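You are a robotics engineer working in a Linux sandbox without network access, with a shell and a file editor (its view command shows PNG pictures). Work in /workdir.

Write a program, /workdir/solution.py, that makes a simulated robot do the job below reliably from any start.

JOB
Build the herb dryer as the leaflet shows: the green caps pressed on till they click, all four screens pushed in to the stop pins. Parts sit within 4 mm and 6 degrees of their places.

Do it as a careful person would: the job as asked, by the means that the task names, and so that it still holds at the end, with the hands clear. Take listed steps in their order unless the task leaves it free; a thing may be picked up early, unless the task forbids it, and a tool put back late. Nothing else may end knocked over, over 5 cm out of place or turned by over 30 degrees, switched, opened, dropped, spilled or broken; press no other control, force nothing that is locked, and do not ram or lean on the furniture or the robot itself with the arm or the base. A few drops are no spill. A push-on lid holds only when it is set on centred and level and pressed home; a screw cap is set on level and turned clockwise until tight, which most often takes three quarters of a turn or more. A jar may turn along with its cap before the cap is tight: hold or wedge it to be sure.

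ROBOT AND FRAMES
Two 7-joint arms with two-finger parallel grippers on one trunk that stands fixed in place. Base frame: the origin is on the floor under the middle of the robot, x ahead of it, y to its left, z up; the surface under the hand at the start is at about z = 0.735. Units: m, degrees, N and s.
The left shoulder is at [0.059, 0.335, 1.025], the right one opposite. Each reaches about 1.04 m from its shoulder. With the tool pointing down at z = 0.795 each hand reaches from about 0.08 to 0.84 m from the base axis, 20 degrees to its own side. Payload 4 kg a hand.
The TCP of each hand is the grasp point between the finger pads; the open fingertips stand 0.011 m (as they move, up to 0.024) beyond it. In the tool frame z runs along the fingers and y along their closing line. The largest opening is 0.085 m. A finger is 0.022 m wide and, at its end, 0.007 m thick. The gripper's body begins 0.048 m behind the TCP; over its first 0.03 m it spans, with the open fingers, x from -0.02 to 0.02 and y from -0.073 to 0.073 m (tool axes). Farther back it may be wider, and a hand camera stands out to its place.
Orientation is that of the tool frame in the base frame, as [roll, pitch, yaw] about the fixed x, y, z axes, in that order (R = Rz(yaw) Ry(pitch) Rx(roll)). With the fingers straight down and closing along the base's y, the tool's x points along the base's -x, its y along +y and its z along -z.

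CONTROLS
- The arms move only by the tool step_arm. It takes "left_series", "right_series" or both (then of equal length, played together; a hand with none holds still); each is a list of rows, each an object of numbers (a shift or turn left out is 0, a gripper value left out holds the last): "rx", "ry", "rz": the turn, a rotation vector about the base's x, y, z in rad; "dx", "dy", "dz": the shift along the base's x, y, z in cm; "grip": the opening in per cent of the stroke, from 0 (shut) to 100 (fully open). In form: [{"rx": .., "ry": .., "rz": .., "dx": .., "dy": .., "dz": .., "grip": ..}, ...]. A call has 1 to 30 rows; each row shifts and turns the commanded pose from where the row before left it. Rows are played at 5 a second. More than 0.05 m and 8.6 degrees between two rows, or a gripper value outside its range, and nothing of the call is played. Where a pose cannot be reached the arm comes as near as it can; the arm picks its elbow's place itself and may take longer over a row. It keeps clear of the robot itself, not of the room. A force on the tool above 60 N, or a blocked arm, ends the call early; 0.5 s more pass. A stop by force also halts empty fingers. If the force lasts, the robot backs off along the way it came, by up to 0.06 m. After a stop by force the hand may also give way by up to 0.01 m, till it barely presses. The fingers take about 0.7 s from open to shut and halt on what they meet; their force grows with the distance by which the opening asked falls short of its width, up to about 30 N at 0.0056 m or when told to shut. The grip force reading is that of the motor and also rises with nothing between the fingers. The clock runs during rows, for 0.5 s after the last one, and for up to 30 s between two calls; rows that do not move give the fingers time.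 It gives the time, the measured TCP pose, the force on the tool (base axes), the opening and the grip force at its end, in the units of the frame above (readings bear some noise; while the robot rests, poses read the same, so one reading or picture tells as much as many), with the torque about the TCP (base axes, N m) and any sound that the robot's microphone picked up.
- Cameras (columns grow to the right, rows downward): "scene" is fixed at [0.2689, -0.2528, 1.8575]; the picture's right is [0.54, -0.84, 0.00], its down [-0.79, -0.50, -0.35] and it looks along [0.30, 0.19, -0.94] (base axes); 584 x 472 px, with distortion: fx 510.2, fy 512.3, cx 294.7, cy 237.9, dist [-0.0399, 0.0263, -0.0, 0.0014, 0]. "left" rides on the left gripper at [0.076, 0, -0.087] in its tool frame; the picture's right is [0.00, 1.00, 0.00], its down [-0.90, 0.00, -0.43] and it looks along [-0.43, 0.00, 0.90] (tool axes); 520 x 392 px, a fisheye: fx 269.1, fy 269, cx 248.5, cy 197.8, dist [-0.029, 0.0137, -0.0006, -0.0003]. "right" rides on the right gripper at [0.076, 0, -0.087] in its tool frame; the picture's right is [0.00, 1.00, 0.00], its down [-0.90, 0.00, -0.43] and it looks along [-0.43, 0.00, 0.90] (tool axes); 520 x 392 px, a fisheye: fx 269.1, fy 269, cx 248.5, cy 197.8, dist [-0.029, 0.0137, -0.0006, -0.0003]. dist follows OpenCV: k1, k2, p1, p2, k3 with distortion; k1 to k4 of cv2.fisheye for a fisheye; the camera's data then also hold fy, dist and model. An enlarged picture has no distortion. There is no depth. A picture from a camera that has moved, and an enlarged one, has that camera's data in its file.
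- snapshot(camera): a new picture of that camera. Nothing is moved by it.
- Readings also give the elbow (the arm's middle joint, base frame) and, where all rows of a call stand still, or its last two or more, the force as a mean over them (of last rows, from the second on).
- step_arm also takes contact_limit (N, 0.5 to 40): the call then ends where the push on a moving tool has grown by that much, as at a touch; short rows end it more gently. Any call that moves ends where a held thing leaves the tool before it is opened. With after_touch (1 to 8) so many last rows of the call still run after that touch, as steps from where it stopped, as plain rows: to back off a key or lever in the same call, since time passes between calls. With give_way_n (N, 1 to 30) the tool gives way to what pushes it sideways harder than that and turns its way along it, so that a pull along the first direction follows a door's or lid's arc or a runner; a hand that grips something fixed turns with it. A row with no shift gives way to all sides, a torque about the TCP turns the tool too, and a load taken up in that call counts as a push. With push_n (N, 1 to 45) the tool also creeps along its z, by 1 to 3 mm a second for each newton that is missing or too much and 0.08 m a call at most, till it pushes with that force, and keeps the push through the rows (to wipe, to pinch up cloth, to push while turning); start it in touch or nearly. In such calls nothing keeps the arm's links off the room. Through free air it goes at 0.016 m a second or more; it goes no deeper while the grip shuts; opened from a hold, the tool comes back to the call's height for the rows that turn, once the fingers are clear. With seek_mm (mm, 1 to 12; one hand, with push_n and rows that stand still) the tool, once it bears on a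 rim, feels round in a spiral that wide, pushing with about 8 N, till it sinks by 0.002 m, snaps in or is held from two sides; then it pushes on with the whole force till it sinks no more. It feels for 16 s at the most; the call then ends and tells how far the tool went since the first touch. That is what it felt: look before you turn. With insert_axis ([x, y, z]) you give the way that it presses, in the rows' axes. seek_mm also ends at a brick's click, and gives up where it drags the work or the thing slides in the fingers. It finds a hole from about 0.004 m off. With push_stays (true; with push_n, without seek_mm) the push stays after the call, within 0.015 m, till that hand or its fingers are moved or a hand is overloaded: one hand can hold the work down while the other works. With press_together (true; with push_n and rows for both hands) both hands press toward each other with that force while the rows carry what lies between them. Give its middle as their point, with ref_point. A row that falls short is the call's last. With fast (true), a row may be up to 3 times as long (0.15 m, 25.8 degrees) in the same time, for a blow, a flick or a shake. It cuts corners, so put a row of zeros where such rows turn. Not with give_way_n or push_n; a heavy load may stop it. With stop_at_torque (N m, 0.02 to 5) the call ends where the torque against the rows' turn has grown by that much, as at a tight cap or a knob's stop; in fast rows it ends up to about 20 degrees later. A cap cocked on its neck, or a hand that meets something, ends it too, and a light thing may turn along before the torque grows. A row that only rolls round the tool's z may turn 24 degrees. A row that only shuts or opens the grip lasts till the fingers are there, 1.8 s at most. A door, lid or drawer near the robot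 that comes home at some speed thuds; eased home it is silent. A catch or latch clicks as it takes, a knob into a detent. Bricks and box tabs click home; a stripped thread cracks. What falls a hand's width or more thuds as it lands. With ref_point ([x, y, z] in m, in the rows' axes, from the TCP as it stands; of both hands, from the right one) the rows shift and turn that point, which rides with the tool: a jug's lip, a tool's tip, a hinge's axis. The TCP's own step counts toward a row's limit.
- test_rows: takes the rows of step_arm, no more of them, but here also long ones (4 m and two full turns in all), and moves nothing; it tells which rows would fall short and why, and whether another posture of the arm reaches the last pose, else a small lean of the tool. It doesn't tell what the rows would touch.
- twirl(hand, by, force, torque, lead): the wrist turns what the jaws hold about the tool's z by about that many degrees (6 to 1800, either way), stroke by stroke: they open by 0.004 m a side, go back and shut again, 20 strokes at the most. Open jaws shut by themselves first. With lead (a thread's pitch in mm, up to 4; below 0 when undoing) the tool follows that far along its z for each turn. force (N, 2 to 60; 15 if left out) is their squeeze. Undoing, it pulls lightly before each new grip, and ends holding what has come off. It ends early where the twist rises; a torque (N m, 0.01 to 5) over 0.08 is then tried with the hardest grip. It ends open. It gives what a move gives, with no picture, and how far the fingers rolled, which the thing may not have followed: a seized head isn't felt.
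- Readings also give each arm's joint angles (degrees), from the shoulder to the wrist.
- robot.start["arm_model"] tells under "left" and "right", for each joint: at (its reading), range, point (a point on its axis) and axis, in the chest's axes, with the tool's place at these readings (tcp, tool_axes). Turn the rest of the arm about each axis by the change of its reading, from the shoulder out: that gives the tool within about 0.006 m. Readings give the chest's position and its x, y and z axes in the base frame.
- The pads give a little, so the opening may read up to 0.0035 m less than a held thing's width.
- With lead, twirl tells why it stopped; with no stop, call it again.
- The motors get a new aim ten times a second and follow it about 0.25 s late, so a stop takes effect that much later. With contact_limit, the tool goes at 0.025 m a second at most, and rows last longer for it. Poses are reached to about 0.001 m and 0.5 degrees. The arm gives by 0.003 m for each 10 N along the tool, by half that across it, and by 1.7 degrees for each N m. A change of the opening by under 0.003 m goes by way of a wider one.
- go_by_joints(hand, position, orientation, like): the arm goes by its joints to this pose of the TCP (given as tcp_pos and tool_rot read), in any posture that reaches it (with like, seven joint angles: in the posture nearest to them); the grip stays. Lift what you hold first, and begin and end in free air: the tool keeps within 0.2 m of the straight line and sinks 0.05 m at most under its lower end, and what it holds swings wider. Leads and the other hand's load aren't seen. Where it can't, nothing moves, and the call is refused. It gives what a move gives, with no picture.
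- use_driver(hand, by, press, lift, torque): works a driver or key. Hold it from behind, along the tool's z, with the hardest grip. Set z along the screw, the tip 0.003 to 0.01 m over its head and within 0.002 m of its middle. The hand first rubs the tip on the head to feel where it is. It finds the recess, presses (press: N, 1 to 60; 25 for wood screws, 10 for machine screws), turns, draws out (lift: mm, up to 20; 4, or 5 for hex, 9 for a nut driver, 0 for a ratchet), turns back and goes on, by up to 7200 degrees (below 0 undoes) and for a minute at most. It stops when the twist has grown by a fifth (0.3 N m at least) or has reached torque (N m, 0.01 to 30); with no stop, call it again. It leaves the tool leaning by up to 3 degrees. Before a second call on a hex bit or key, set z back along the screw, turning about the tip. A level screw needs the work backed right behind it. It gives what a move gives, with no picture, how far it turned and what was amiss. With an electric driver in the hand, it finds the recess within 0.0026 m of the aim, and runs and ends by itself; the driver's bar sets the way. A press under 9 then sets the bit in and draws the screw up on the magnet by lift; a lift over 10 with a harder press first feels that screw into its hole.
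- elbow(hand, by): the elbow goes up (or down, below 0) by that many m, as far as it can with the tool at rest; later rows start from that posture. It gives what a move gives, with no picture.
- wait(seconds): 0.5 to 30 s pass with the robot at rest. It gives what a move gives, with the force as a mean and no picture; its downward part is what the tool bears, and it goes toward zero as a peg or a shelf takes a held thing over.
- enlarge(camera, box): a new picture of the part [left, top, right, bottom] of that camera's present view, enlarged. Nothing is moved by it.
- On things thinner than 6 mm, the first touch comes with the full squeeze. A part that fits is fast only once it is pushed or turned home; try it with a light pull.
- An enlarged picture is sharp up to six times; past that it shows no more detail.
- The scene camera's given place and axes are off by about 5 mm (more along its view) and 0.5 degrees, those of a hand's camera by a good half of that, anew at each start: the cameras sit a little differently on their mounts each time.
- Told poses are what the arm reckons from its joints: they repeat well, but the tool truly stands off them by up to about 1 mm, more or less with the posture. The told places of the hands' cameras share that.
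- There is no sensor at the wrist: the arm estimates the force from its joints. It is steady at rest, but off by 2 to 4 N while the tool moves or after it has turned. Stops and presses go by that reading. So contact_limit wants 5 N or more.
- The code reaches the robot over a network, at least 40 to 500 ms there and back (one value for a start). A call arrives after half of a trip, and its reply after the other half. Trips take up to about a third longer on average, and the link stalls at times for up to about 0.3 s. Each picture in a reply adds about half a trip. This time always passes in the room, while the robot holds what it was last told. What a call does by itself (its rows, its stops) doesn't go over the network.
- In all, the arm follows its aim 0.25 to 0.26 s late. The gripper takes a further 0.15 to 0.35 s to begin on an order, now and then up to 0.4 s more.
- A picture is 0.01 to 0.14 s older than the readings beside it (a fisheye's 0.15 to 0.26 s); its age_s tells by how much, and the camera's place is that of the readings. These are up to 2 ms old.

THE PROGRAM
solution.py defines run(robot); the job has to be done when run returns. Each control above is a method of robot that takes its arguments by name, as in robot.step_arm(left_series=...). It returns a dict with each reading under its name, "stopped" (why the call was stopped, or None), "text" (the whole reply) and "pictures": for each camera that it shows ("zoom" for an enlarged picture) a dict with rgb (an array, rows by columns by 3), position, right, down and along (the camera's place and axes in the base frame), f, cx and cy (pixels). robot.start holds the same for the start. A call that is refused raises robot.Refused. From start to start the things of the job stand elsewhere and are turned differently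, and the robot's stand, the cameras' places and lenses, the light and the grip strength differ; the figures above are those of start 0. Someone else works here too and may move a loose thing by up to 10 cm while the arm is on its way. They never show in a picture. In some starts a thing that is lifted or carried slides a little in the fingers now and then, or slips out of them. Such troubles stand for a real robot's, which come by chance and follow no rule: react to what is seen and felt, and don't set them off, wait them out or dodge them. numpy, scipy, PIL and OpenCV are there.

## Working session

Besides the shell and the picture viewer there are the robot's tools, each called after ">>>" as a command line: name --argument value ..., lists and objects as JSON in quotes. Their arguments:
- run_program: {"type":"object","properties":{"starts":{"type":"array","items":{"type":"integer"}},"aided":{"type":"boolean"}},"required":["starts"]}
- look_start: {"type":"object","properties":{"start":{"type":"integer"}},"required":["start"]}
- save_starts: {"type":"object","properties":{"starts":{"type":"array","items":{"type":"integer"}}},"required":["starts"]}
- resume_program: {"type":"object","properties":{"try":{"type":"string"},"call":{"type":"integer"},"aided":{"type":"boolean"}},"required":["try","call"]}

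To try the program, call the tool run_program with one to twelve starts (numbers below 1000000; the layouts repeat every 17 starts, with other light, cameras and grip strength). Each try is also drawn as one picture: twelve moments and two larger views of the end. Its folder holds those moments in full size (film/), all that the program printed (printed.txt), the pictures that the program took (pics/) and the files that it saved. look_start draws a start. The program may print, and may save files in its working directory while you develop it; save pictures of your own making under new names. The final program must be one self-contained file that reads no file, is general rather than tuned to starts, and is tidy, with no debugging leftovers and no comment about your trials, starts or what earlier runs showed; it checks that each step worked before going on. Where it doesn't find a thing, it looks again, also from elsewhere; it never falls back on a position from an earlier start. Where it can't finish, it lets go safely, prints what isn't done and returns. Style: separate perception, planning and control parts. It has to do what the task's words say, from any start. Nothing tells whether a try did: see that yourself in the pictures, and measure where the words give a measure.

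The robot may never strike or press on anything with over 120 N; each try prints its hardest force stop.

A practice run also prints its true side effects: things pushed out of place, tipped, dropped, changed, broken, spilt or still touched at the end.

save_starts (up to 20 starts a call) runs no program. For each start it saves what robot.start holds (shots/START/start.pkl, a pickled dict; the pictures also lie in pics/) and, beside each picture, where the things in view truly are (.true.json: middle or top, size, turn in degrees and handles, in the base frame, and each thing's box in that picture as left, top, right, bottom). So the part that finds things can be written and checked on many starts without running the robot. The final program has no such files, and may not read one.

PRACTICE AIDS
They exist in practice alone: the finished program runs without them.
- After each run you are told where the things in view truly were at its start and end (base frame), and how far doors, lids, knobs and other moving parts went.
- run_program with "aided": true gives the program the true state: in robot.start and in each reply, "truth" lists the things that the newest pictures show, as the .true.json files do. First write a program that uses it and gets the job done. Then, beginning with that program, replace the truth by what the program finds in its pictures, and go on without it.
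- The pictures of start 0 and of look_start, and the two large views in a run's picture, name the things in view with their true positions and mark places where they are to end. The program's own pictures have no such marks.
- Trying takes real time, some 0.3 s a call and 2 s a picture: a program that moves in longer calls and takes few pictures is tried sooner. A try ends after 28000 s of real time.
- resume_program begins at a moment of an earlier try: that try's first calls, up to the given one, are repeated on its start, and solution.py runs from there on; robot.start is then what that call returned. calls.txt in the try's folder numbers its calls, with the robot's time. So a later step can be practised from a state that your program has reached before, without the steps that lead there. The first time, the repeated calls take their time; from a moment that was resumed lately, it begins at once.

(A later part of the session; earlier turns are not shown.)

```bash
cd /workdir; cat src/c_find.py src/d_kin.py
```

```text
def colour_match(body, views, others):
    """The share of a body's sample points that show their colour, as a mean over its colours."""
    shares = []
    for name, points in body.shape.colours.items():
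        points, hits = apply(body.pose, points), []
        for view in views:
            seen = view.sees(points, others)
            seen &= ~body.hides(points + 16 * MM * unit(view.eye - points), view.eye)
            hits.extend(has_colour(tint(view.colours(points)) - view.board_tint, name)[seen])
        if hits:
            shares.append(np.mean(hits))
    return np.mean(shares) if shares else 0.3


def is_recognised(body, support, views, others):
    """Whether edges and colours together show that the body is there."""
    colour = colour_match(body, views, others)
    return support > 0.45 and colour > 0.25 and support + 0.5 * colour > 0.9


class FlatMap:
    """Several views laid over each other on one level plane, as maps of edges and colours."""

    CELL = 2 * MM
    DIRECTIONS = 8

    def __init__(self, views, plane, bounds, bodies):
        grid = np.meshgrid(*[np.arange(*ends, self.CELL) for ends in bounds], 0.0)
        self.cells = np.stack(grid, axis=-1)[:, :, 0]
        points = apply(plane, self.cells)
        across = ring(0, 0, 0, 1, 2 * self.DIRECTIONS)[:self.DIRECTIONS, :2].astype(np.float32)
        weights, total = 1e-3, 0.4e-3
        for view in views:
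            coarse = points[1::3, 1::3]
            seen = view.sees(coarse.reshape(-1, 3), bodies).reshape(coarse.shape[:2])
            weight = (seen * unit(view.eye - coarse)[..., 2] ** 6).astype(np.float32)
            weight = cv2.resize(weight, points.shape[1::-1])
            flat = sample(view.rgb, view.project(points))
            slopes, tints = contrast(flat, 0.8), tint(flat) - view.board_tint
            layers = [cv2.dilate(edge_response(slopes, direction), None) for direction in across]
            layers += [has_colour(tints, name).astype(np.float32) for name in COLOURS]
            weights, total = weights + weight, total + weight * np.array(layers)
        layers = np.array([cv2.GaussianBlur(layer, (0, 0), 0.7) for layer in total / weights])
        self.edges = layers[:self.DIRECTIONS]
        self.colours = dict(zip(COLOURS, layers[self.DIRECTIONS:]))

    def match(self, points, tangents, colours):
        """For each cell, how well a pattern of edges and colours fits when it is centred there."""
        def shifted(layer, point):
            move = np.c_[np.eye(2), -np.round(point[:2] / self.CELL)]
            return cv2.warpAffine(layer, move, layer.shape[::-1], flags=cv2.INTER_NEAREST)

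        score = np.mean([sum(shifted(self.colours[name], point) for point in at) / len(at)
                         for name, at in colours.items()], axis=0)
        score[score < 0.65] = 0
        rows, columns = np.nonzero(score)
        across = (heading(tangents.T) + 90) / 180
        bins = np.round(across * self.DIRECTIONS).astype(int) % self.DIRECTIONS
        x, y = np.round(points[:, :2] / self.CELL).astype(int).T
        score[rows, columns] *= self.edges[
            bins, np.clip(rows[:, None] + y, 0, score.shape[0] - 1),
            np.clip(columns[:, None] + x, 0, score.shape[1] - 1)].mean(1)
        return score


def likely_poses(shape, rest, views, ground, bounds, bodies, count=6):
    """The best places for a shape that lies on a level ground, as (score, pose)."""
    model = Body(shape, shape.lying(rest))
    points, tangents = model.edge_points(0.4 * UP, min(shape.radius / 8, 5 * MM))
    level = np.abs(points[:, 2] - points[:, 2:]) < 4 * MM
    common = level.sum(1) > 0.6 * level.sum(1).max()
    chosen = level[np.argmax(np.where(common, points[:, 2], -1))]
    flat = FlatMap(views, ground @ shift(z=np.median(points[chosen, 2])), bounds, bodies)
    yaws = [turn("z", yaw) for yaw in ([0] if shape is CAP else range(0, 360, 3))]
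    best, best_yaw = np.zeros(flat.cells.shape[:2]), np.zeros(flat.cells.shape[:2], int)
    for index, yaw in enumerate(yaws):
        score = flat.match(apply(yaw, points[chosen]), apply(yaw, tangents[chosen]),
                           {name: apply(yaw @ model.pose, at) for name, at in shape.colours.items()})
        best_yaw[score > best] = index
        best = np.maximum(best, score)
    found = []
    while len(found) < count and best.max() > 0.1:
        cell = np.unravel_index(best.argmax(), best.shape)
        pose = ground @ shift(*flat.cells[cell]) @ yaws[best_yaw[cell]] @ model.pose
        found.append((best[cell], pose))
        best[norm(flat.cells - flat.cells[cell]) < 16 * MM] = 0
    return found


def mouth_evidence(cap, views, others):
    """Above 0 if the cap's end faces look as they should: dark at the mouth, plain at the top."""
    votes = []
    for view, end in itertools.product(views, (-1, 1)):
        face = apply(cap.pose, np.vstack([ring(0, 0, 9 * end, r, 8)[1:] for r in (2, 7)]) * MM)
        facing = angle_between(view.eye - face[0], end * cap.pose[:3, 2]) < 62
        if facing and view.sees(face, others).all():
            inner, outer = np.median(view.colours(face).sum(1).reshape(2, -1), axis=1)
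            votes.append(end * np.clip((inner / (outer + 1) - 0.68) / 0.2, -1, 1))
    return np.mean(votes) if votes else 0.0


def fit_cap(middle, views, others):
    """Fits a cap that lies in any way: first its axis, then which end is its mouth."""
    attitudes = [LEVEL] + [turn("ZY", [yaw, tilt]) for tilt, turned in ((45, 360), (90, 180))
                           for yaw in range(0, turned, turned // 6)]
    rough = sorted((fit_body(Body(CAP, shift(*middle) @ attitude), views, others,
                             leeway(3, (12, 12, 0.1))) for attitude in attitudes),
                   key=lambda fit: fit.support)
    fits = [fit_body(Body(CAP, fit.pose @ turn("y", flip)), views, others, leeway(1, (5, 5, 0.1)))
            for fit in rough[-2:] for flip in (0, 180)]
    return max(fits, key=lambda fit: fit.support
               + 0.3 * min(mouth_evidence(Body(CAP, fit.pose), views, others), 0))


def overlap(body, other, margin):
    """The share of a body's sample points that lie within the margin of another body."""
    core = apply(body.pose, np.vstack(list(body.shape.colours.values())))
    return np.mean(other.distance(core, 2 * margin) < margin)


class Workplace:
    """What is known of the things on the table. Mirages are parts that seemed to be there from
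    afar but were not on a close look."""

    SEARCHED = (-0.33, 0.40), (-0.60, 0.62)
    FLAT = leeway((1.5, 1.5, 0.05), (0.1, 0.1, 2))
    DRIFT = {BASE: (0.01, 0.01, 0.01), FRAME: (2, 4, 0.01), RAIL: (2, 3, 0.01)}
    PLAY = {FRAME: leeway((0.5, 0.3, 0.02), (0.7, 0.02, 0.08)),
            RAIL: leeway((0.7, 0.7, 0.02), (0.02, 0.02, 0.3))}

    def __init__(self, base_pose):
        self.base, self.board, self.table = (Body(s, base_pose) for s in (BASE, BOARD, TABLE))
        self.grounds = [self.base, self.board, self.table]
        self.fixtures = self.grounds + [Body(HOLDERS, base_pose), Body(WALLS, base_pose)]
        self.loose, self.fitted = self.parts_in_holders(), []
        self.leaflet, self.mirages = None, []

    def parts_in_holders(self):
        return [Body(shape, self.base.pose @ pose)
                for shape, poses in IN_HOLDERS.items() for pose in poses]

    def bodies(self, but=None):
        return [body for body in [*self.fixtures, *self.loose, *self.fitted, self.leaflet]
                if body is not but and body is not None]

    def missing(self):
        return [shape for shape, count in KIT.items()
                if sum(body.shape is shape for body in self.bodies()) < count]

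    def ground_under(self, point):
        """The uppermost of base, board and table that lies under the point, if any."""
        x, y, _ = apply(inv(self.base.pose), point)
        return next((ground for ground in self.grounds
                     if np.all(ground.shape.low[:2] < (x, y))
                     and np.all(ground.shape.high[:2] > (x, y))), None)

    def top_of(self, ground):
        return self.base.pose @ shift(z=ground.shape.high[2])

    def find_leaflet(self, views):
        bounds = (0.1, 0.5), self.SEARCHED[1]
        fits = [fit_body(Body(LEAFLET, pose), views, self.fixtures,
                         leeway((5, 15, 1), (0.2, 1, 2)), shift(*pose[:3, 3]))
                for _, pose in likely_poses(LEAFLET, LEAFLET.rests[0], views,
                                            self.top_of(self.table), bounds, self.fixtures, 3)]
        best = max(fits, key=lambda fit: fit.support, default=None)
        if best and best.support > 0.5:
            self.leaflet = Body(LEAFLET, best.pose)

    def find_loose_parts(self, views, guesses, thorough):
        """Looks for all parts that are not yet fitted: where they were and where they are guessed
        to be, then all over in their usual attitude and, if thorough, in any attitude."""
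        guesses, self.loose = self.loose + guesses, []
        for guess in guesses:
            if guess.shape in self.missing():
                self._admit(guess, views, leeway((3, 2, 1), 1.5))
        for shape in self.missing():
            self._search(shape, shape.rests[:1], [self.board, self.table], views)
        for shape in self.missing() if thorough else ():
            self._search(shape, shape.rests, self.grounds, views)

    def _search(self, shape, rests, grounds, views):
        found = [(score, pose) for rest, ground in itertools.product(rests, grounds)
                 for score, pose in likely_poses(shape, rest, views, self.top_of(ground),
                                                 self._bounds(ground, shape), self.bodies())
                 if score > 0.35 and self._lies_on(Body(shape, pose), ground)]
        for _, pose in sorted(found, key=lambda entry: -entry[0]):
            if shape in self.missing():
                self._admit(Body(shape, pose), views, leeway((3, 3, 2), 2))

    def _bounds(self, ground, shape):
        low, high = ground.shape.low[:2] - shape.radius, ground.shape.high[:2] + shape.radius
        return np.clip([low, high], *np.transpose(self.SEARCHED)).T

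    def _lies_on(self, body, ground):
        grounds = [self.ground_under(point) for point in ring(*body.middle, 6 * MM, 4)]
        return ground in grounds and self.ground_under(body.middle) is not None

    def _admit(self, body, views, spread):
        others, parts = self.bodies(), self.loose + self.fitted
        if any(overlap(body, part, 2 * MM) > 0.2 for part in parts):
            return
        fit = fit_body(body, views, others, spread, shift(*body.pose[:3, 3]))
        body.pose = fit.pose
        doubtful = any(overlap(body, mirage, 10 * MM) > 0.5
                       for mirage in self.mirages if mirage.shape is body.shape)
        double = any(overlap(body, part, 5 * MM) > 0.5 for part in parts if part.shape is body.shape)
        if not double and is_recognised(body, fit.support - 0.2 * doubtful, views, others):
            self.loose.append(body)

    def measure_loose(self, part, views):
        """Finds a part's exact pose, however it lies, in close views. Tells if it is there."""
        others, centre, believed = self.bodies(but=part), shift(*part.middle), part.pose
        if part.shape is CAP:
            best = fit_cap(part.middle, views, others)
        else:
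            rolls = (0, -30, 30, 90) if part.shape is RAIL else (0,)
            fits = [fit_body(Body(part.shape, part.pose @ turn("y", roll)), views, others,
                             leeway(3, 3), centre) for roll in rolls]
            best = max(fits, key=lambda fit: fit.support)
        part.pose = best.pose
        if not is_recognised(part, best.support - 0.2 * (part.shape is RAIL), views, others):
            part.pose = believed
            self.mirages.append(Body(part.shape, believed))
            return False
        self._settle(part, views, best.support)
        return True

    def _settle(self, part, views, support):
        """Lays a part exactly flat, and on the ground, if it nearly is and the views agree. One
        that lies aslant is only kept from reaching into the ground."""
        part.pose = shift(z=-clearance(self.grounds, part.surface, 0).min()) @ part.pose
        centre = shift(*part.middle)
        ups = [(part.pose @ twin @ inv(rest))[:3, 2]
               for rest in part.shape.rests for twin in part.shape.twins]
        up = max(ups, key=lambda axis: axis[2])
        if angle_between(up, UP) < 12:
            flat = Body(part.shape, centre @ inv(along(part.middle, up)) @ part.pose)
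            ground = self.top_of(self.ground_under(part.middle) or self.table)
            if abs(height := flat.surface[:, 2].min() - ground[2, 3]) < 3.5 * MM:
                flat.pose = shift(z=-height) @ flat.pose
            fits = [fit_body(flat, [view], self.bodies(but=part), self.FLAT, centre)
                    for view in views]
            if np.mean([fit.support for fit in fits]) > support - 0.06:
                steps = [step_between(flat.pose, fit.pose) for fit in fits]
                part.pose = stepped(flat.pose, np.mean(steps, axis=0))

    def line_up(self, outlooks, guides, point, others):
        """Measures fitted parts from several outlooks (each a list of views from one place) and
        shifts the views so that near the point they all agree on these parts. Gives the shift of
        each outlook, or None where it does not show them."""
        doubts = MM * np.array([(0.8, 0.8, 0.8)] * len(outlooks)
                               + [self.DRIFT[guide.shape] for guide in guides])
        rows, values, shown = list(np.diag(1 / doubts.ravel())), [0.0] * doubts.size, set()
        for (k, views), (j, guide) in itertools.product(enumerate(outlooks),
                                                        enumerate(guides, len(outlooks))):
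            for direction, move in self._apparent_moves(views, guide, point, others):
                row = np.zeros(doubts.shape)
                row[j], row[k] = direction, -direction
                rows.append(row.ravel())
                values.append(direction @ move)
                shown.add(k)
        shifts = [shift(*move) for move in (np.linalg.pinv(rows) @ values).reshape(-1, 3)]
        for k in shown:
            for view in outlooks[k]:
                view.pose = shifts[k] @ view.pose
        for guide, move in zip(guides, shifts[len(outlooks):]):
            if shown and guide is not self.base:
                guide.pose = self.planted(guide.shape, move @ guide.pose)
                fit = fit_body(guide, sum((outlooks[k] for k in shown), []),
                               others + self.bodies(guide), self.PLAY[guide.shape])
                if fit.support > 0.5:
                    guide.pose = self.planted(guide.shape, fit.pose)
        return [shifts[k] if k in shown else None for k in range(len(outlooks))]

    def _apparent_moves(self, views, guide, point, others):
        """How a guide seems to have moved at the point, once for each direction in which the views
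        show that well; a direction's length is its weight. No move shows along the line of sight,
        nor along edges that all run alike."""
        frame = along(point, views[0].eye - point)
        fit, _ = fit_warily(guide, views, others + self.bodies(guide),
                            leeway((2.5, 2.5, 0.05), 0.15), leeway((3.5, 3.5, 1), 0.8), frame)
        move = apply(fit.pose @ inv(guide.pose), point) - point
        variances, axes = np.linalg.eigh(fit.covariance[:2, :2])
        return [(frame[:3, :2] @ axis / np.hypot(doubt, 0.15 * MM), move)
                for doubt, axis in zip(np.sqrt(variances), axes.T)
                if fit.support > 0.5 and doubt < 0.35 * MM]

    def planted(self, shape, pose):
        """A fitted frame's foot stands in its slot, whatever its top does."""
        if shape is not FRAME:
            return pose
        x, y, _ = apply(inv(self.base.pose) @ pose, (0, 0, 0.18))
        foot = np.array([x, np.sign(y) * 0.0807, -SLOT_DEPTH])
        yaw = heading((inv(self.base.pose) @ pose)[:, 0])
        return self.base.pose @ along(foot, np.array([0, y - foot[1], 0.18])) @ turn("z", yaw)


def find_base(view, table_height):
    """The dryer's base in a wide view, or None."""
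    ground = shift(z=table_height + BASE.low[2] - TABLE.high[2])
    spread = leeway((3, 3, 1), (0.3, 0.3, 1.5))
    for _, pose in likely_poses(BASE, LEVEL, [view], ground, ((0.15, 1.0), (-0.6, 0.6)), [], 3):
        fits = [fit_body(Body(BASE, pose @ turn("z", yaw)), [view], [], spread) for yaw in (0, 180)]
        best = max(fits, key=lambda fit: fit.support + 0.05 * fit.pose[0, 0])
        if best.support > 0.7:
            return shift(*best.pose[:3, 3]) @ turn("z", heading(best.pose[:, 0]))
    return None


def calibrate_camera(base, views, others):
    """From views of the base out of several directions: how the camera truly sits on its mount,
    and where the base truly is. None if too few of the views agree on that."""
    base = Body(BASE, fit_body(base, views, others, leeway(7, (0.001, 0.001, 1.5))).pose)
    fits = [fit_body(base, [view], others, leeway(3, 0.5)) for view in views]
    good = [(view.pose, fit) for view, fit in zip(views, fits) if fit.support > 0.75]

    def unpack(x):
        return from_twist(x[:6]), base.pose @ from_twist(np.r_[x[6:9], 0, 0, x[9]])

    def misfits(x):
        mount, pose = unpack(x)
        parts = [x[:6] / leeway(3, 0.4)]
        for camera, fit in good:
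            doubt = fit.covariance + np.diag(leeway(0.3, 0.05) ** 2)
            error = to_twist(inv(pose) @ camera @ mount @ inv(camera) @ fit.pose)
            parts.append(np.linalg.cholesky(inv(doubt)).T @ error)
        return np.concatenate(parts)

    solution = least_squares(misfits, np.zeros(10), x_scale=MM, loss="soft_l1", f_scale=2)
    plausible, *agreeing = np.abs(solution.fun).reshape(-1, 6).max(1) < 5
    return unpack(solution.x) if plausible and sum(agreeing) >= 4 else None


# ======================================================================================
# Planning
# ======================================================================================

def rotations(axis, angles):
    """A stack of rotation matrices about one axis."""
    flat = Rotation.from_euler(axis, np.reshape(angles, (-1, 1)), degrees=True).as_matrix()
    return flat.reshape(*np.shape(angles), 3, 3)


def zyz_angles(r, sign):
    """The angles of three joints that turn about z, y and z, with the given sign of the bend."""
    return np.degrees(np.stack([np.arctan2(sign * r[..., 1, 2], sign * r[..., 0, 2]),
                                sign * np.arccos(np.clip(r[..., 2, 2], -1, 1)),
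                                np.arctan2(sign * r[..., 2, 1], -sign * r[..., 2, 0])], axis=-1))


def triad(z, y):
    x = unit(np.cross(y, z))
    return np.stack(np.broadcast_arrays(x, np.cross(unit(z), x), unit(z)), axis=-1)


class Kinematics:
    """One arm: a ball-jointed shoulder, an elbow and a ball-jointed wrist."""

    SWIVELS = np.radians(np.arange(-80, 81, 10))

    def __init__(self, model, chest):
        unbend, axes, points = np.eye(4), [], []
        for axis, point, angle in zip(model["axis"], np.array(model["point"]), model["at"]):
            axes.append(unbend[:3, :3] @ axis)
            points.append(apply(unbend, point))
            back = from_twist(np.r_[0, 0, 0, -np.radians(angle) * unit(np.array(axis))])
            unbend = unbend @ shift(*point) @ back @ shift(*-point)
        self.signs = np.sign(np.sum(axes, axis=1))
        self.limits = np.array(model["range"], float)
        self.shoulder = points[1] + chest
        self.upper_arm, self.forearm = points[3] - points[1], points[5] - points[3]
        self.hand_length = norm(apply(unbend, model["tcp"]) - points[5])
        self.tool_axes = np.round(unbend[:3, :3] @ np.array(model["tool_axes"]).T)
        self.refused = []

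    def forward(self, joints):
        """The tool's pose, the elbow and the wrist for one posture or a stack of them."""
        links = list(itertools.accumulate(
            (rotations(axis, joints[..., k] * self.signs[k]) for k, axis in enumerate("zyzyzyz")),
            np.matmul))
        elbow = self.shoulder + links[2] @ self.upper_arm
        wrist = elbow + links[3] @ self.forearm
        tool = np.zeros(joints.shape[:-1] + (4, 4)) + np.eye(4)
        tool[..., :3, :3] = links[6] @ self.tool_axes
        tool[..., :3, 3] = wrist + self.hand_length * tool[..., :3, 2]
        return tool, elbow, wrist

    def inverse(self, tools):
        """All sampled postures for each tool pose, and how awkward each is."""
        span = tools[:, :3, 3] - self.hand_length * tools[:, :3, 2] - self.shoulder
        lengths = norm(self.upper_arm) ** 2 + norm(self.forearm) ** 2
        cosine = (norm(span) ** 2 - lengths) / (2 * self.upper_arm[2] * self.forearm[2])
        bend = np.degrees(np.arccos(np.clip(cosine, -1, 1)))
        elbow = rotations("y", bend)
        folded = triad(self.upper_arm + elbow @ self.forearm, np.array([0.0, 1.0, 0.0]))
        level = unit(np.cross(UP, span))
        hinge = (level[:, None] * np.cos(self.SWIVELS)[:, None]
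                 + np.cross(unit(span), level)[:, None] * np.sin(self.SWIVELS)[:, None])
        shoulder = triad(span[:, None], hinge) @ np.swapaxes(folded, 1, 2)[:, None]
        wrist = (np.swapaxes(shoulder @ elbow[:, None], 2, 3)
                 @ (tools[:, :3, :3] @ self.tool_axes.T)[:, None])
        bends = np.broadcast_to(bend[:, None, None], shoulder.shape[:2] + (1,))
        forward = np.where(shoulder[..., 0, 2] - shoulder[..., 2, 0] > 0, 1, -1)
        joints = self.signs * np.concatenate([
            np.concatenate([zyz_angles(shoulder, forward), bends, zyz_angles(wrist, sign)], axis=-1)
            for sign in (1, -1)], axis=1)
        swivel = (np.tile(self.SWIVELS, 2) / np.radians(40)) ** 2
        return joints, self.strain(joints) + swivel

    def strain(self, joints):
        """A penalty for joints near their stops and for a nearly straight elbow, wrist or
        shoulder; infinite where the arm should not go."""
        room = np.minimum(joints - self.limits[:, 0], self.limits[:, 1] - joints).min(-1)
        room = np.min([room, joints[..., 3] / 2 - 6, np.abs(joints[..., 5]),
                       np.abs(joints[..., 1]) + 8], axis=0)
        return np.where((room > 6) & ~self.is_refused(joints),
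                        (np.maximum(28 - room, 0) / 13) ** 2, np.inf)

    def is_refused(self, joints):
        """Tells which postures are like one that the robot would not take."""
        return np.any([np.abs(joints - posture).max(-1) < degrees
                       for posture, degrees in self.refused], axis=0)
```

```bash
cd /workdir; cat src/e_plan.py
```

```text
class Setback(Exception):
    """A step did not go as planned; it may still work after a fresh look."""


class Blocked(Setback):
    """There is no free path."""


class Refusal(Setback):
    """The robot would not make a move."""


# A pinch is a place where the fingers can close along its y, with the tool coming down its z and
# tilted about its y: (pose in the part, width in mm, largest tilt, penalty).
PINCHES = {
    FRAME: [(shift(z=0.15), 9, 30, 0)]
    + [(shift(z=0.154) @ turn("x", side), 21.7, 60, 4) for side in (-90, 90)],
    RAIL: [(shift(y=y) @ turn("z", 90), 20, 45, 40 * y) for y in (0, 0.02, 0.05, 0.085)]
    + [(turn("YZ", [90, 90]), 12, 45, 4)],
    CAP: [(shift(z=z), 19, 180, 0) for z in (0, 0.005)],
    PIN: [(shift(z=z), 18, 105, 0) for z in (0.183, 0.188)],
    SCREEN: [(shift(-0.064, 0, z), 17, 180, 0) for z in (0.008, 0.012)]
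    + [(shift(-0.067, 0, 0.01), 17, 15, 0.5)]
    + [(shift(0, y, 0.01), 9, 15, 2) for y in (-0.0705, 0.0705)]
    + [(shift(0.0455, 0, 0.01) @ turn("z", 90), 9, 15, 2)]}

# The points of a held part that go in first; the hand's camera has to see some of them.
LEADS = {FRAME: [(x, y, 0) for x in (-0.061, 0.061) for y in (-0.005, 0.005)],
         RAIL: [(x, y, 0.006) for x in (-0.005, 0.005) for y in (-0.081, 0.081)],
         CAP: [(0, 0, -0.025), (0, 0, -0.035)],
         PIN: [(0, 0, -0.03), (0, 0, -0.04)],
         SCREEN: [(x, y, 0.016) for x in (-0.042, 0.042) for y in (-0.075, 0.075)]}

# How far the fingertips may go beyond a pinch, and how much wider than the part they may open.
DEPTHS = (10, 6.5, 4.3, 1.8, -1, -4.3)
FINGER_ROOMS = (16 * MM, 9 * MM, 4 * MM)
APPROACH = 45 * MM


class Grasp:
    """The tool's pose in a part's frame and the width between the pads; also how much of a pad
    covers the part (mm^2), how long their contact is (mm) and how much the camera sees."""

    def __init__(self, shape, pose, width, penalty=0.0):
        self.pose, self.width = pose, width
        hand, tip = Body(gripper(width), pose), fingertip(width)
        pad = np.array([(x, 0, -z) for x in range(-10, 11) for z in np.arange(0.5, 37)]) * MM
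        self.area = np.sum(shape.distance(apply(pose, pad + tip * UP)) < 0)
        core = pad[(np.abs(pad[:, 0]) < 9 * MM) & (pad[:, 2] < -2 * MM)]
        contact = core[shape.distance(apply(pose, core + (0, width / 2 - 0.05 * MM, tip))) < 0]
        self.span = norm(np.ptp(contact, axis=0)) / MM if len(contact) else 0
        self.cost = penalty + 300 / max(self.area, 1) + 25 / max(self.span, 1)
        eye, leads = (pose @ CAMERA)[:3, 3], np.array(LEADS[shape])
        x, y, z = apply(inv(pose @ CAMERA), leads).T
        self.sight = np.mean((np.abs(x) < 1.2 * z) & (np.abs(y) < 0.85 * z)
                             & ~hand.hides(leads, eye) & ~shape.hides(leads, eye))


@functools.lru_cache(maxsize=None)
def grasps_of(shape):
    grasps = []
    for site, width, most, penalty in PINCHES[shape]:
        width *= MM
        tilts = [tilt for tilt in range(-165, 181, 15) if abs(tilt) <= most]
        flips = (0,) if shape.twins is ROUND else (0, 180)
        for tilt, flip, depth in itertools.product(tilts, flips, DEPTHS):
            pose = site @ turn("YZ", [180 + tilt, flip]) @ shift(z=depth * MM - fingertip(width))
            hands = [Body(gripper(width + 4 * MM), pose @ shift(aside * MM, 0, -back * MM))
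                     for aside in (-1.5, 1.5) for back in (0, 8)]
            if clearance(hands, shape.surface, 0.01).min() > 1.4 * MM:
                grasps.append(Grasp(shape, pose, width, penalty))
    return [grasp for grasp in grasps if grasp.area > 80 and grasp.span > 6]


def presses():
    """The ways to set the shut fingers on the middle of a cap's top."""
    return [Grasp(CAP, shift(z=CAP.high[2]) @ turn("y", 180 + tilt)
                  @ shift(11 * MM * np.sign(tilt), 0, -fingertip(0)), 0.0)
            for tilt in range(-45, 46, 15)]


Reach = namedtuple("Reach", "cost pose opening outside inside away")
Transfer = namedtuple("Transfer", "cost arm grasp pick place station")


class Station:
    """A pose at which a part is taken or left, and the straight way by which it goes or comes.

    A reach tells how an arm serves it: the part's pose (of those that look alike), how wide the
    hand opens, and its postures: drawn back, at the part, and at the far end of the part's way."""

    def __init__(self, planner, part, pose, way):
        self.planner, self.shape, self.pose, self.way = planner, part.shape, pose, way
        self.obstacles = planner.place.bodies(but=part)
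        self._postures = functools.lru_cache(None)(self._postures)
        self._crowding = functools.lru_cache(None)(self._crowding)
        ground = planner.place.ground_under(apply(pose, part.shape.middle))
        floor = planner.place.table if ground in (planner.place.table, None) else planner.place.board
        self.floor = planner.place.top_of(floor)[2, 3]

    def reach(self, arm, grasp, coming_from=None):
        """The best way for the arm to serve the station with this grasp, or None."""
        joints, costs = self._postures(arm, grasp)
        if coming_from is not None and len(costs):
            costs = costs + travel_cost(coming_from, joints[0])
        best = None
        for twin in np.argsort(costs.min(1, initial=np.inf)):
            if costs[twin].min() >= (best.cost if best else np.inf):
                break
            crowding, opening = self._crowding(grasp, twin)
            totals = costs[twin] + crowding
            for index in np.argsort(totals):
                if totals[index] >= (best.cost - 0.3 if best else np.inf):
                    break
                if self.planner.arm_room(arm, joints[:, twin, index]).min() > Planner.MARGIN:
                    best = Reach(totals[index], self.pose @ self.shape.twins[twin], opening,
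                                 *joints[:, twin, index])
        return best

    def _postures(self, arm, grasp):
        tools = self.pose @ self.shape.twins @ grasp.pose
        above = apply(tools, gripper(grasp.width).corners)[..., 2].min(1) > self.floor
        if not above.any():
            return None, np.zeros((0, 0))
        keys = np.array([tools @ shift(z=-APPROACH), tools, shift(*self.way) @ tools])
        joints, costs = arm.kinematics.inverse(keys.reshape(-1, 4, 4))
        joints, costs = joints.reshape(3, len(tools), -1, 7), costs.reshape(3, len(tools), -1)
        sweep = np.abs(np.diff(joints, axis=0)).max((0, 3))
        slant = angle_between(tools[:, :3, 2], -UP)[:, None]
        across = max(-np.sign(arm.kinematics.shoulder[1]) * self.pose[1, 3] - 0.1, 0)
        costs = costs.max(0) + sweep / 40 + (slant / 45) ** 2 + 10 * across
        return joints, np.where((sweep < 60) & above[:, None], costs, np.inf)

    def _crowding(self, grasp, twin):
        """A penalty for how near the hand comes to other things (infinite if it would touch), and
        the widest opening for which there is room."""
        tool = self.pose @ self.shape.twins[twin] @ grasp.pose
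        laden = self._room(grasp.width, [shift(*t * self.way) @ tool for t in (0, 0.25, 0.6, 1)])
        for penalty, extra in enumerate(FINGER_ROOMS if laden > 0 else ()):
            opening = grasp.width + extra
            empty = self._room(opening, [tool @ shift(z=-t * APPROACH) for t in (0, 0.5, 1)])
            if empty > 0:
                return 1.5 * penalty + 2 - min(laden, empty) / (7.5 * MM), opening
        return np.inf, None

    def _room(self, gap, tools):
        """The hand's spare distance from other things; the floor counts only if it is touched."""
        skin, room = gripper(gap).surface, 15 * MM
        points, slack = apply(np.array(tools), skin), np.where(skin[:, 2] > 0, MM, 5 * MM)
        for body in bodies_near(self.obstacles, points, 20 * MM):
            least = np.min(body.distance(points, 20 * MM) - slack)
            if least < 0:
                return least
            if body.shape not in (BOARD, TABLE):
                room = min(room, least)
        return room


def travel_cost(start, postures):
    """Bending the wrist over to its other side takes a wide swing of the hand."""
    change, flipped = np.abs(postures - start), postures[..., 5] * start[5] < 0
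    return change.max(-1) / 100 + flipped * change[..., 5] / 30


class Planner:
    """Chooses grasps, postures, points of view and free paths. While one arm gets about, the
    other waits, as a rule in its parking posture."""

    MARGIN = 25 * MM
    LINK_RADIUS = 60 * MM

    def __init__(self, place, arms):
        self.place, self.arms = place, arms
        self.parking = {arm: self._parking(arm) for arm in arms}

    def _parking(self, arm):
        """A posture beside the work that keeps well off the wall."""
        side = np.sign(arm.kinematics.shoulder[1])
        y = side * max(side * self.place.base.pose[1, 3] + 0.44, 0.3)
        tools = np.array([shift(x, y, 1.08) @ turn("ZY", [90 * side, 180]) for x in (0.3, 0.34)])
        joints, costs = arm.kinematics.inverse(tools)
        joints = joints.reshape(-1, 7)
        return joints[np.argmin(costs.ravel() - 400 * self.room(arm, joints, [arm.other.joints]))]

    def _robot_bodies(self, arm, other_joints):
        """The trunk and the other arm, in each of the given postures or else parked."""
        other, bodies = arm.other, [Body(TRUNK, LEVEL)]
        for joints in other_joints or [self.parking[other]]:
            tool, elbow, wrist = other.kinematics.forward(joints)
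            bodies += [Body(LINK, along(elbow, end - elbow))
                       for end in (other.kinematics.shoulder, wrist)]
            bodies.append(Body(gripper(other.gap), tool))
        return bodies

    def arm_room(self, arm, postures, other_joints=None):
        """For each posture, the distance of the arm's links from all else, and that of its hand
        from the robot itself."""
        tools, elbows, wrists = arm.kinematics.forward(postures)
        steps = np.linspace(0, 1, 6)[:, None, None]
        shoulder = arm.kinematics.shoulder
        centres = np.concatenate([elbows + 0.5 * steps * (shoulder - elbows),
                                  elbows + steps * (wrists - elbows)])
        robot = self._robot_bodies(arm, other_joints)
        hand = apply(tools, np.vstack([gripper(0.04).corners, gripper(0.04).surface[::16]]))
        return np.minimum(
            clearance(robot + self.place.bodies(), centres, 0.12).min(0) - self.LINK_RADIUS,
            clearance(robot, hand, 0.08).min(1) - 0.02)

    def room(self, arm, postures, other_joints=None):
        """For each posture, how far the arm, its hand and its load are from touching anything."""
        skin = gripper(arm.gap).surface[::3]
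        if arm.load:
            skin = np.vstack([skin, apply(inv(arm.pose), arm.load.surface)])
        points = apply(arm.kinematics.forward(postures)[0], skin)
        return np.minimum(
            clearance(self.place.bodies(but=arm.load), points, 2 * self.MARGIN).min(1),
            self.arm_room(arm, postures, other_joints))

    def footing(self, arm, postures):
        """For each posture, how far the load is inside the table's open edges, less a share of its
        height over the table."""
        if not arm.load:
            return np.ones(len(postures))
        tools = inv(self.place.top_of(self.place.table)) @ arm.kinematics.forward(postures)[0]
        x, y, z = apply(tools @ inv(arm.pose), [arm.load.middle])[:, 0].T
        return np.minimum(x - TABLE.low[0], y - TABLE.low[1]) - 0.3 * z

    def route(self, arm, goal):
        """The postures through which the arm can swing freely to the goal. If it can be, a load
        stays low and over the table."""
        footing = min(*self.footing(arm, np.array([arm.joints, goal])), 0.1)
        tries = [(1, 0.02), (0.6, 0.02)] + [(0.6, 0.06), (0.6, np.inf)] * bool(arm.load)
        for share, slack in tries:
            if postures := self._route(arm, goal, share * self.MARGIN, footing - slack):
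                return postures
        raise Blocked(f"the {arm.hand} arm has no free path")

    def _route(self, arm, goal, margin, footing):
        other, ends = [arm.other.joints], np.array([arm.joints, goal])
        end_room = self.room(arm, ends, other) - 2 * MM
        end_points = arm.kinematics.forward(ends)[0][:, :3, 3]

        def is_free(a, b):
            path = np.linspace(a, b, int(np.max(np.abs(b - a) / (1.5, 1.5, 2, 2, 3, 3, 6))) + 3)
            track = arm.kinematics.forward(path)[0][:, :3, 3]
            bulge = norm(track - np.linspace(track[0], track[-1], len(track))).max()
            dip = track[[0, -1], 2].min() - track[:, 2].min()
            if (bulge > 0.17 or dip > 0.035 or self.footing(arm, path).min() < footing
                    or np.any(arm.kinematics.is_refused(path[1:]))):
                return False
            needed = np.min(end_room + 0.2 * norm(track[:, None] - end_points), axis=1)
            return all(np.all(self.room(arm, path[k::4], other) > np.minimum(needed[k::4], margin))
                       for k in range(min(4, len(path))))

        stops = self._detours(arm, *ends)
        usable = (self.room(arm, stops, other) > margin) & (self.footing(arm, stops) > footing)
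        nodes = np.vstack([ends, stops[usable]])
        leg_is_free = functools.lru_cache(None)(lambda a, b: is_free(nodes[a], nodes[b]))
        lengths = norm(nodes[:, None] - nodes) ** 1.3 + 60
        for _ in range(600):
            onward, path = dijkstra(lengths, indices=1, return_predecessors=True)[1], [0]
            if onward[0] < 0:
                break
            while path[-1] != 1:
                path.append(onward[path[-1]])
            legs = [sorted(leg) for leg in zip(path, path[1:])]
            if all(leg_is_free(*leg) for leg in legs):
                return list(nodes[path[1:]])
            for a, b in legs:
                if not leg_is_free(a, b):
                    lengths[a, b] = lengths[b, a] = np.inf
                    lengths[[node for node in (a, b) if node > 1]] += 30
        return None

    @staticmethod
    def _detours(arm, start, goal):
        """Postures at and between start and goal with the hand raised, and shifted at random from
        the arc of the swing or from the straight line."""
        rng = np.random.default_rng(0)
        share, lift, scatter = np.array(list(itertools.product(
            (0, 0, 0.17, 0.25, 0.33, 0.42, 0.5, 0.58, 0.67, 0.75, 0.83, 1, 1),
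            (0.015, 0.03, 0.06, 0.1, 0.16, 0.24, 0.32), (0, 0.3, 0.6, 1, 1.3)))).T[..., None]
        shares = share + scatter * share * (1 - share) * rng.normal(size=(len(share), 7))
        straight = rng.random(share.shape) < 0.4
        stops = start + np.where(straight, share, shares) * (goal - start)

        def place(joints):
            return arm.kinematics.forward(joints)[0][..., :3, 3]

        line = place(start) + share * (place(goal) - place(start))
        moves = (straight * (line - place(stops))
                 + lift * (UP + scatter * rng.normal(size=line.shape) * (1, 1, 0.4)))
        for _ in range(4):
            track = place(stops[:, None] + np.eye(8, 7))
            stops = stops + (moves[:, None] / 4 @ np.linalg.pinv(track[:, :7] - track[:, 7:]))[:, 0]
        return stops[np.isfinite(arm.kinematics.strain(stops))]

    def viewpoint(self, arm, points, distance, dislike, but=None, other_joints=None):
        """A posture from which the hand's camera sees the points. `dislike` rates the directions
        from the points to the eye, together with the tool poses."""
        target = (points.min(0) + points.max(0)) / 2
        directions = [UP] + [turn("ZY", [azimuth, slant])[:3, 2] for azimuth in range(0, 360, 30)
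                             for slant in (12, 25, 38, 52, 65, 78)]
        eyes = np.array([target + scale * distance * d for scale in (1, 1.4) for d in directions])
        sights = np.array([along(eye, target - eye) for eye in eyes])
        tools = (sights[:, None] @ ROUND[::2] @ inv(SIGHT)).reshape(-1, 4, 4)
        bodies = self.place.bodies(but) + self._robot_bodies(arm, other_joints)
        points = points[::len(points) // 40 + 1]
        lines = np.tile(points, (len(eyes), 1)), np.repeat(eyes, len(points), axis=0)
        hidden = np.any([body.hides(*lines) for body in bodies], axis=0)
        eye_costs = 8 * hidden.reshape(len(eyes), -1).mean(1) + 3 * norm(eyes - target) / distance
        joints, costs = arm.kinematics.inverse(tools)
        costs += travel_cost(arm.joints, joints)
        totals = (costs.min(1) + np.repeat(eye_costs, 12)
                  + dislike(np.repeat(unit(eyes - target), 12, axis=0), tools))
        order = np.argsort(totals)[:np.isfinite(totals).sum()]
        for first in range(0, len(order), 12):
            batch = order[first:first + 12]
            postures = joints[batch, costs[batch].argmin(1)]
            if (free := self.room(arm, postures, other_joints) > 1.4 * self.MARGIN).any():
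                return postures[free][0]
        raise Setback(f"the {arm.hand} hand finds no point of view")

    def transfer(self, source, target, holds):
        """The best of the holds (arm and grasp) that takes a part from one station to another."""
        best = None
        for arm, grasp, penalty in holds:
            pick = source.reach(arm, grasp, arm.joints)
            if pick and (best is None or penalty + pick.cost < best.cost):
                place = target.reach(arm, grasp, pick.away)
                if place and (best is None or penalty + pick.cost + place.cost < best.cost):
                    best = Transfer(penalty + pick.cost + place.cost, arm, grasp, pick, place, target)
        return best

    def holds(self, shape):
        """Each arm with each grasp, the firmest first."""
        return sorted(((arm, grasp, grasp.cost) for arm in self.arms for grasp in grasps_of(shape)),
                      key=lambda hold: hold[2])

    def next_transfer(self, part, source, goal):
        """The move that brings a part to its goal or, if no grasp suits both ends, the first of
        the moves that lay it down in a better way. If it can be, the hand's camera sees the goal."""
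        holds = self.holds(part.shape)
        sighted = [(arm, grasp, cost + 3 * (1 - grasp.sight))
                   for arm, grasp, cost in holds if grasp.sight > 0]
        for last_holds in (sighted, holds):
            if move := (self.transfer(source, goal, last_holds)
                        or self._restaging(part, source, goal, last_holds)):
                return move
        raise Setback(f"no grasp brings the {part.shape.name} to its place")

    def _restaging(self, part, source, goal, last_holds):
        holds = self.holds(part.shape)
        first_holds = [hold for hold in holds if source.reach(*hold[:2])]
        onward = [(arm, grasp, cost + reach.cost) for arm, grasp, cost in last_holds
                  if (reach := goal.reach(arm, grasp))]
        stages = self.stages(part) if first_holds else []
        for _ in range(3):
            onward.sort(key=lambda hold: hold[2])
            useful = [(stage, cost) for stage in stages
                      if (cost := next((cost + reach.cost for arm, grasp, cost in onward
                                        if (reach := stage.reach(arm, grasp))), None))]
            moves = ((self.transfer(source, stage, first_holds), cost)
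                     for stage, cost in sorted(useful, key=lambda entry: entry[1]))
            moves = list(itertools.islice(((move, cost) for move, cost in moves if move), 5))
            if moves:
                return min(moves, key=lambda entry: entry[0].cost + entry[1])[0]
            onward = [hold for hold in holds if any(stage.reach(*hold[:2]) for stage, _ in useful)]
        return None

    def stages(self, part, height=0.0):
        """For each way in which the part can lie, the roomiest spots on (or over) the board."""
        cell, top = 5 * MM, self.place.top_of(self.place.board)
        origin = TABLE.low[:2] - 0.1
        floor = np.stack(np.meshgrid(np.arange(origin[0], 0.25, cell),
                                     np.arange(origin[1], 0.6, cell), 0.0, indexing="ij"), -1)[:, :, 0]
        room = np.min([body.distance(apply(top @ shift(z=5 * MM), floor), 0.06)
                       for body in self.place.bodies(but=part)
                       if body.shape not in (BOARD, TABLE)], axis=0)
        inset = np.minimum(floor - BOARD.low, BOARD.high - floor)[..., :2].min(-1)
        spots = floor[::2, ::2][inset[::2, ::2] > min(0.045, 2 * part.shape.radius)]
        if part.shape.twins is ROUND:
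            room = np.minimum(room, inset)
        stations = []
        for rest in part.shape.rests:
            upright = part.shape.twins is ROUND and abs(rest[2, 2]) > 0.9
            for yaw in (0,) if upright else range(0, 360, 30):
                pose = turn("z", yaw) @ part.shape.lying(rest)
                outline = apply(pose, part.shape.surface[::2])[:, :2]
                x, y = np.round((spots[:, None, :2] + outline - origin) / cell).astype(int).T
                clear = room[x, y].min(0)
                for wish in ((-0.14, -0.12, 0), (-0.14, 0.12, 0)):
                    best = np.argmax(clear - 0.08 * norm(spots - wish))
                    if clear[best] > 8 * MM:
                        lying = top @ shift(*spots[best] + height * UP) @ pose
                        stations.append(Station(self, part, lying, 0.04 * UP))
        return stations
```

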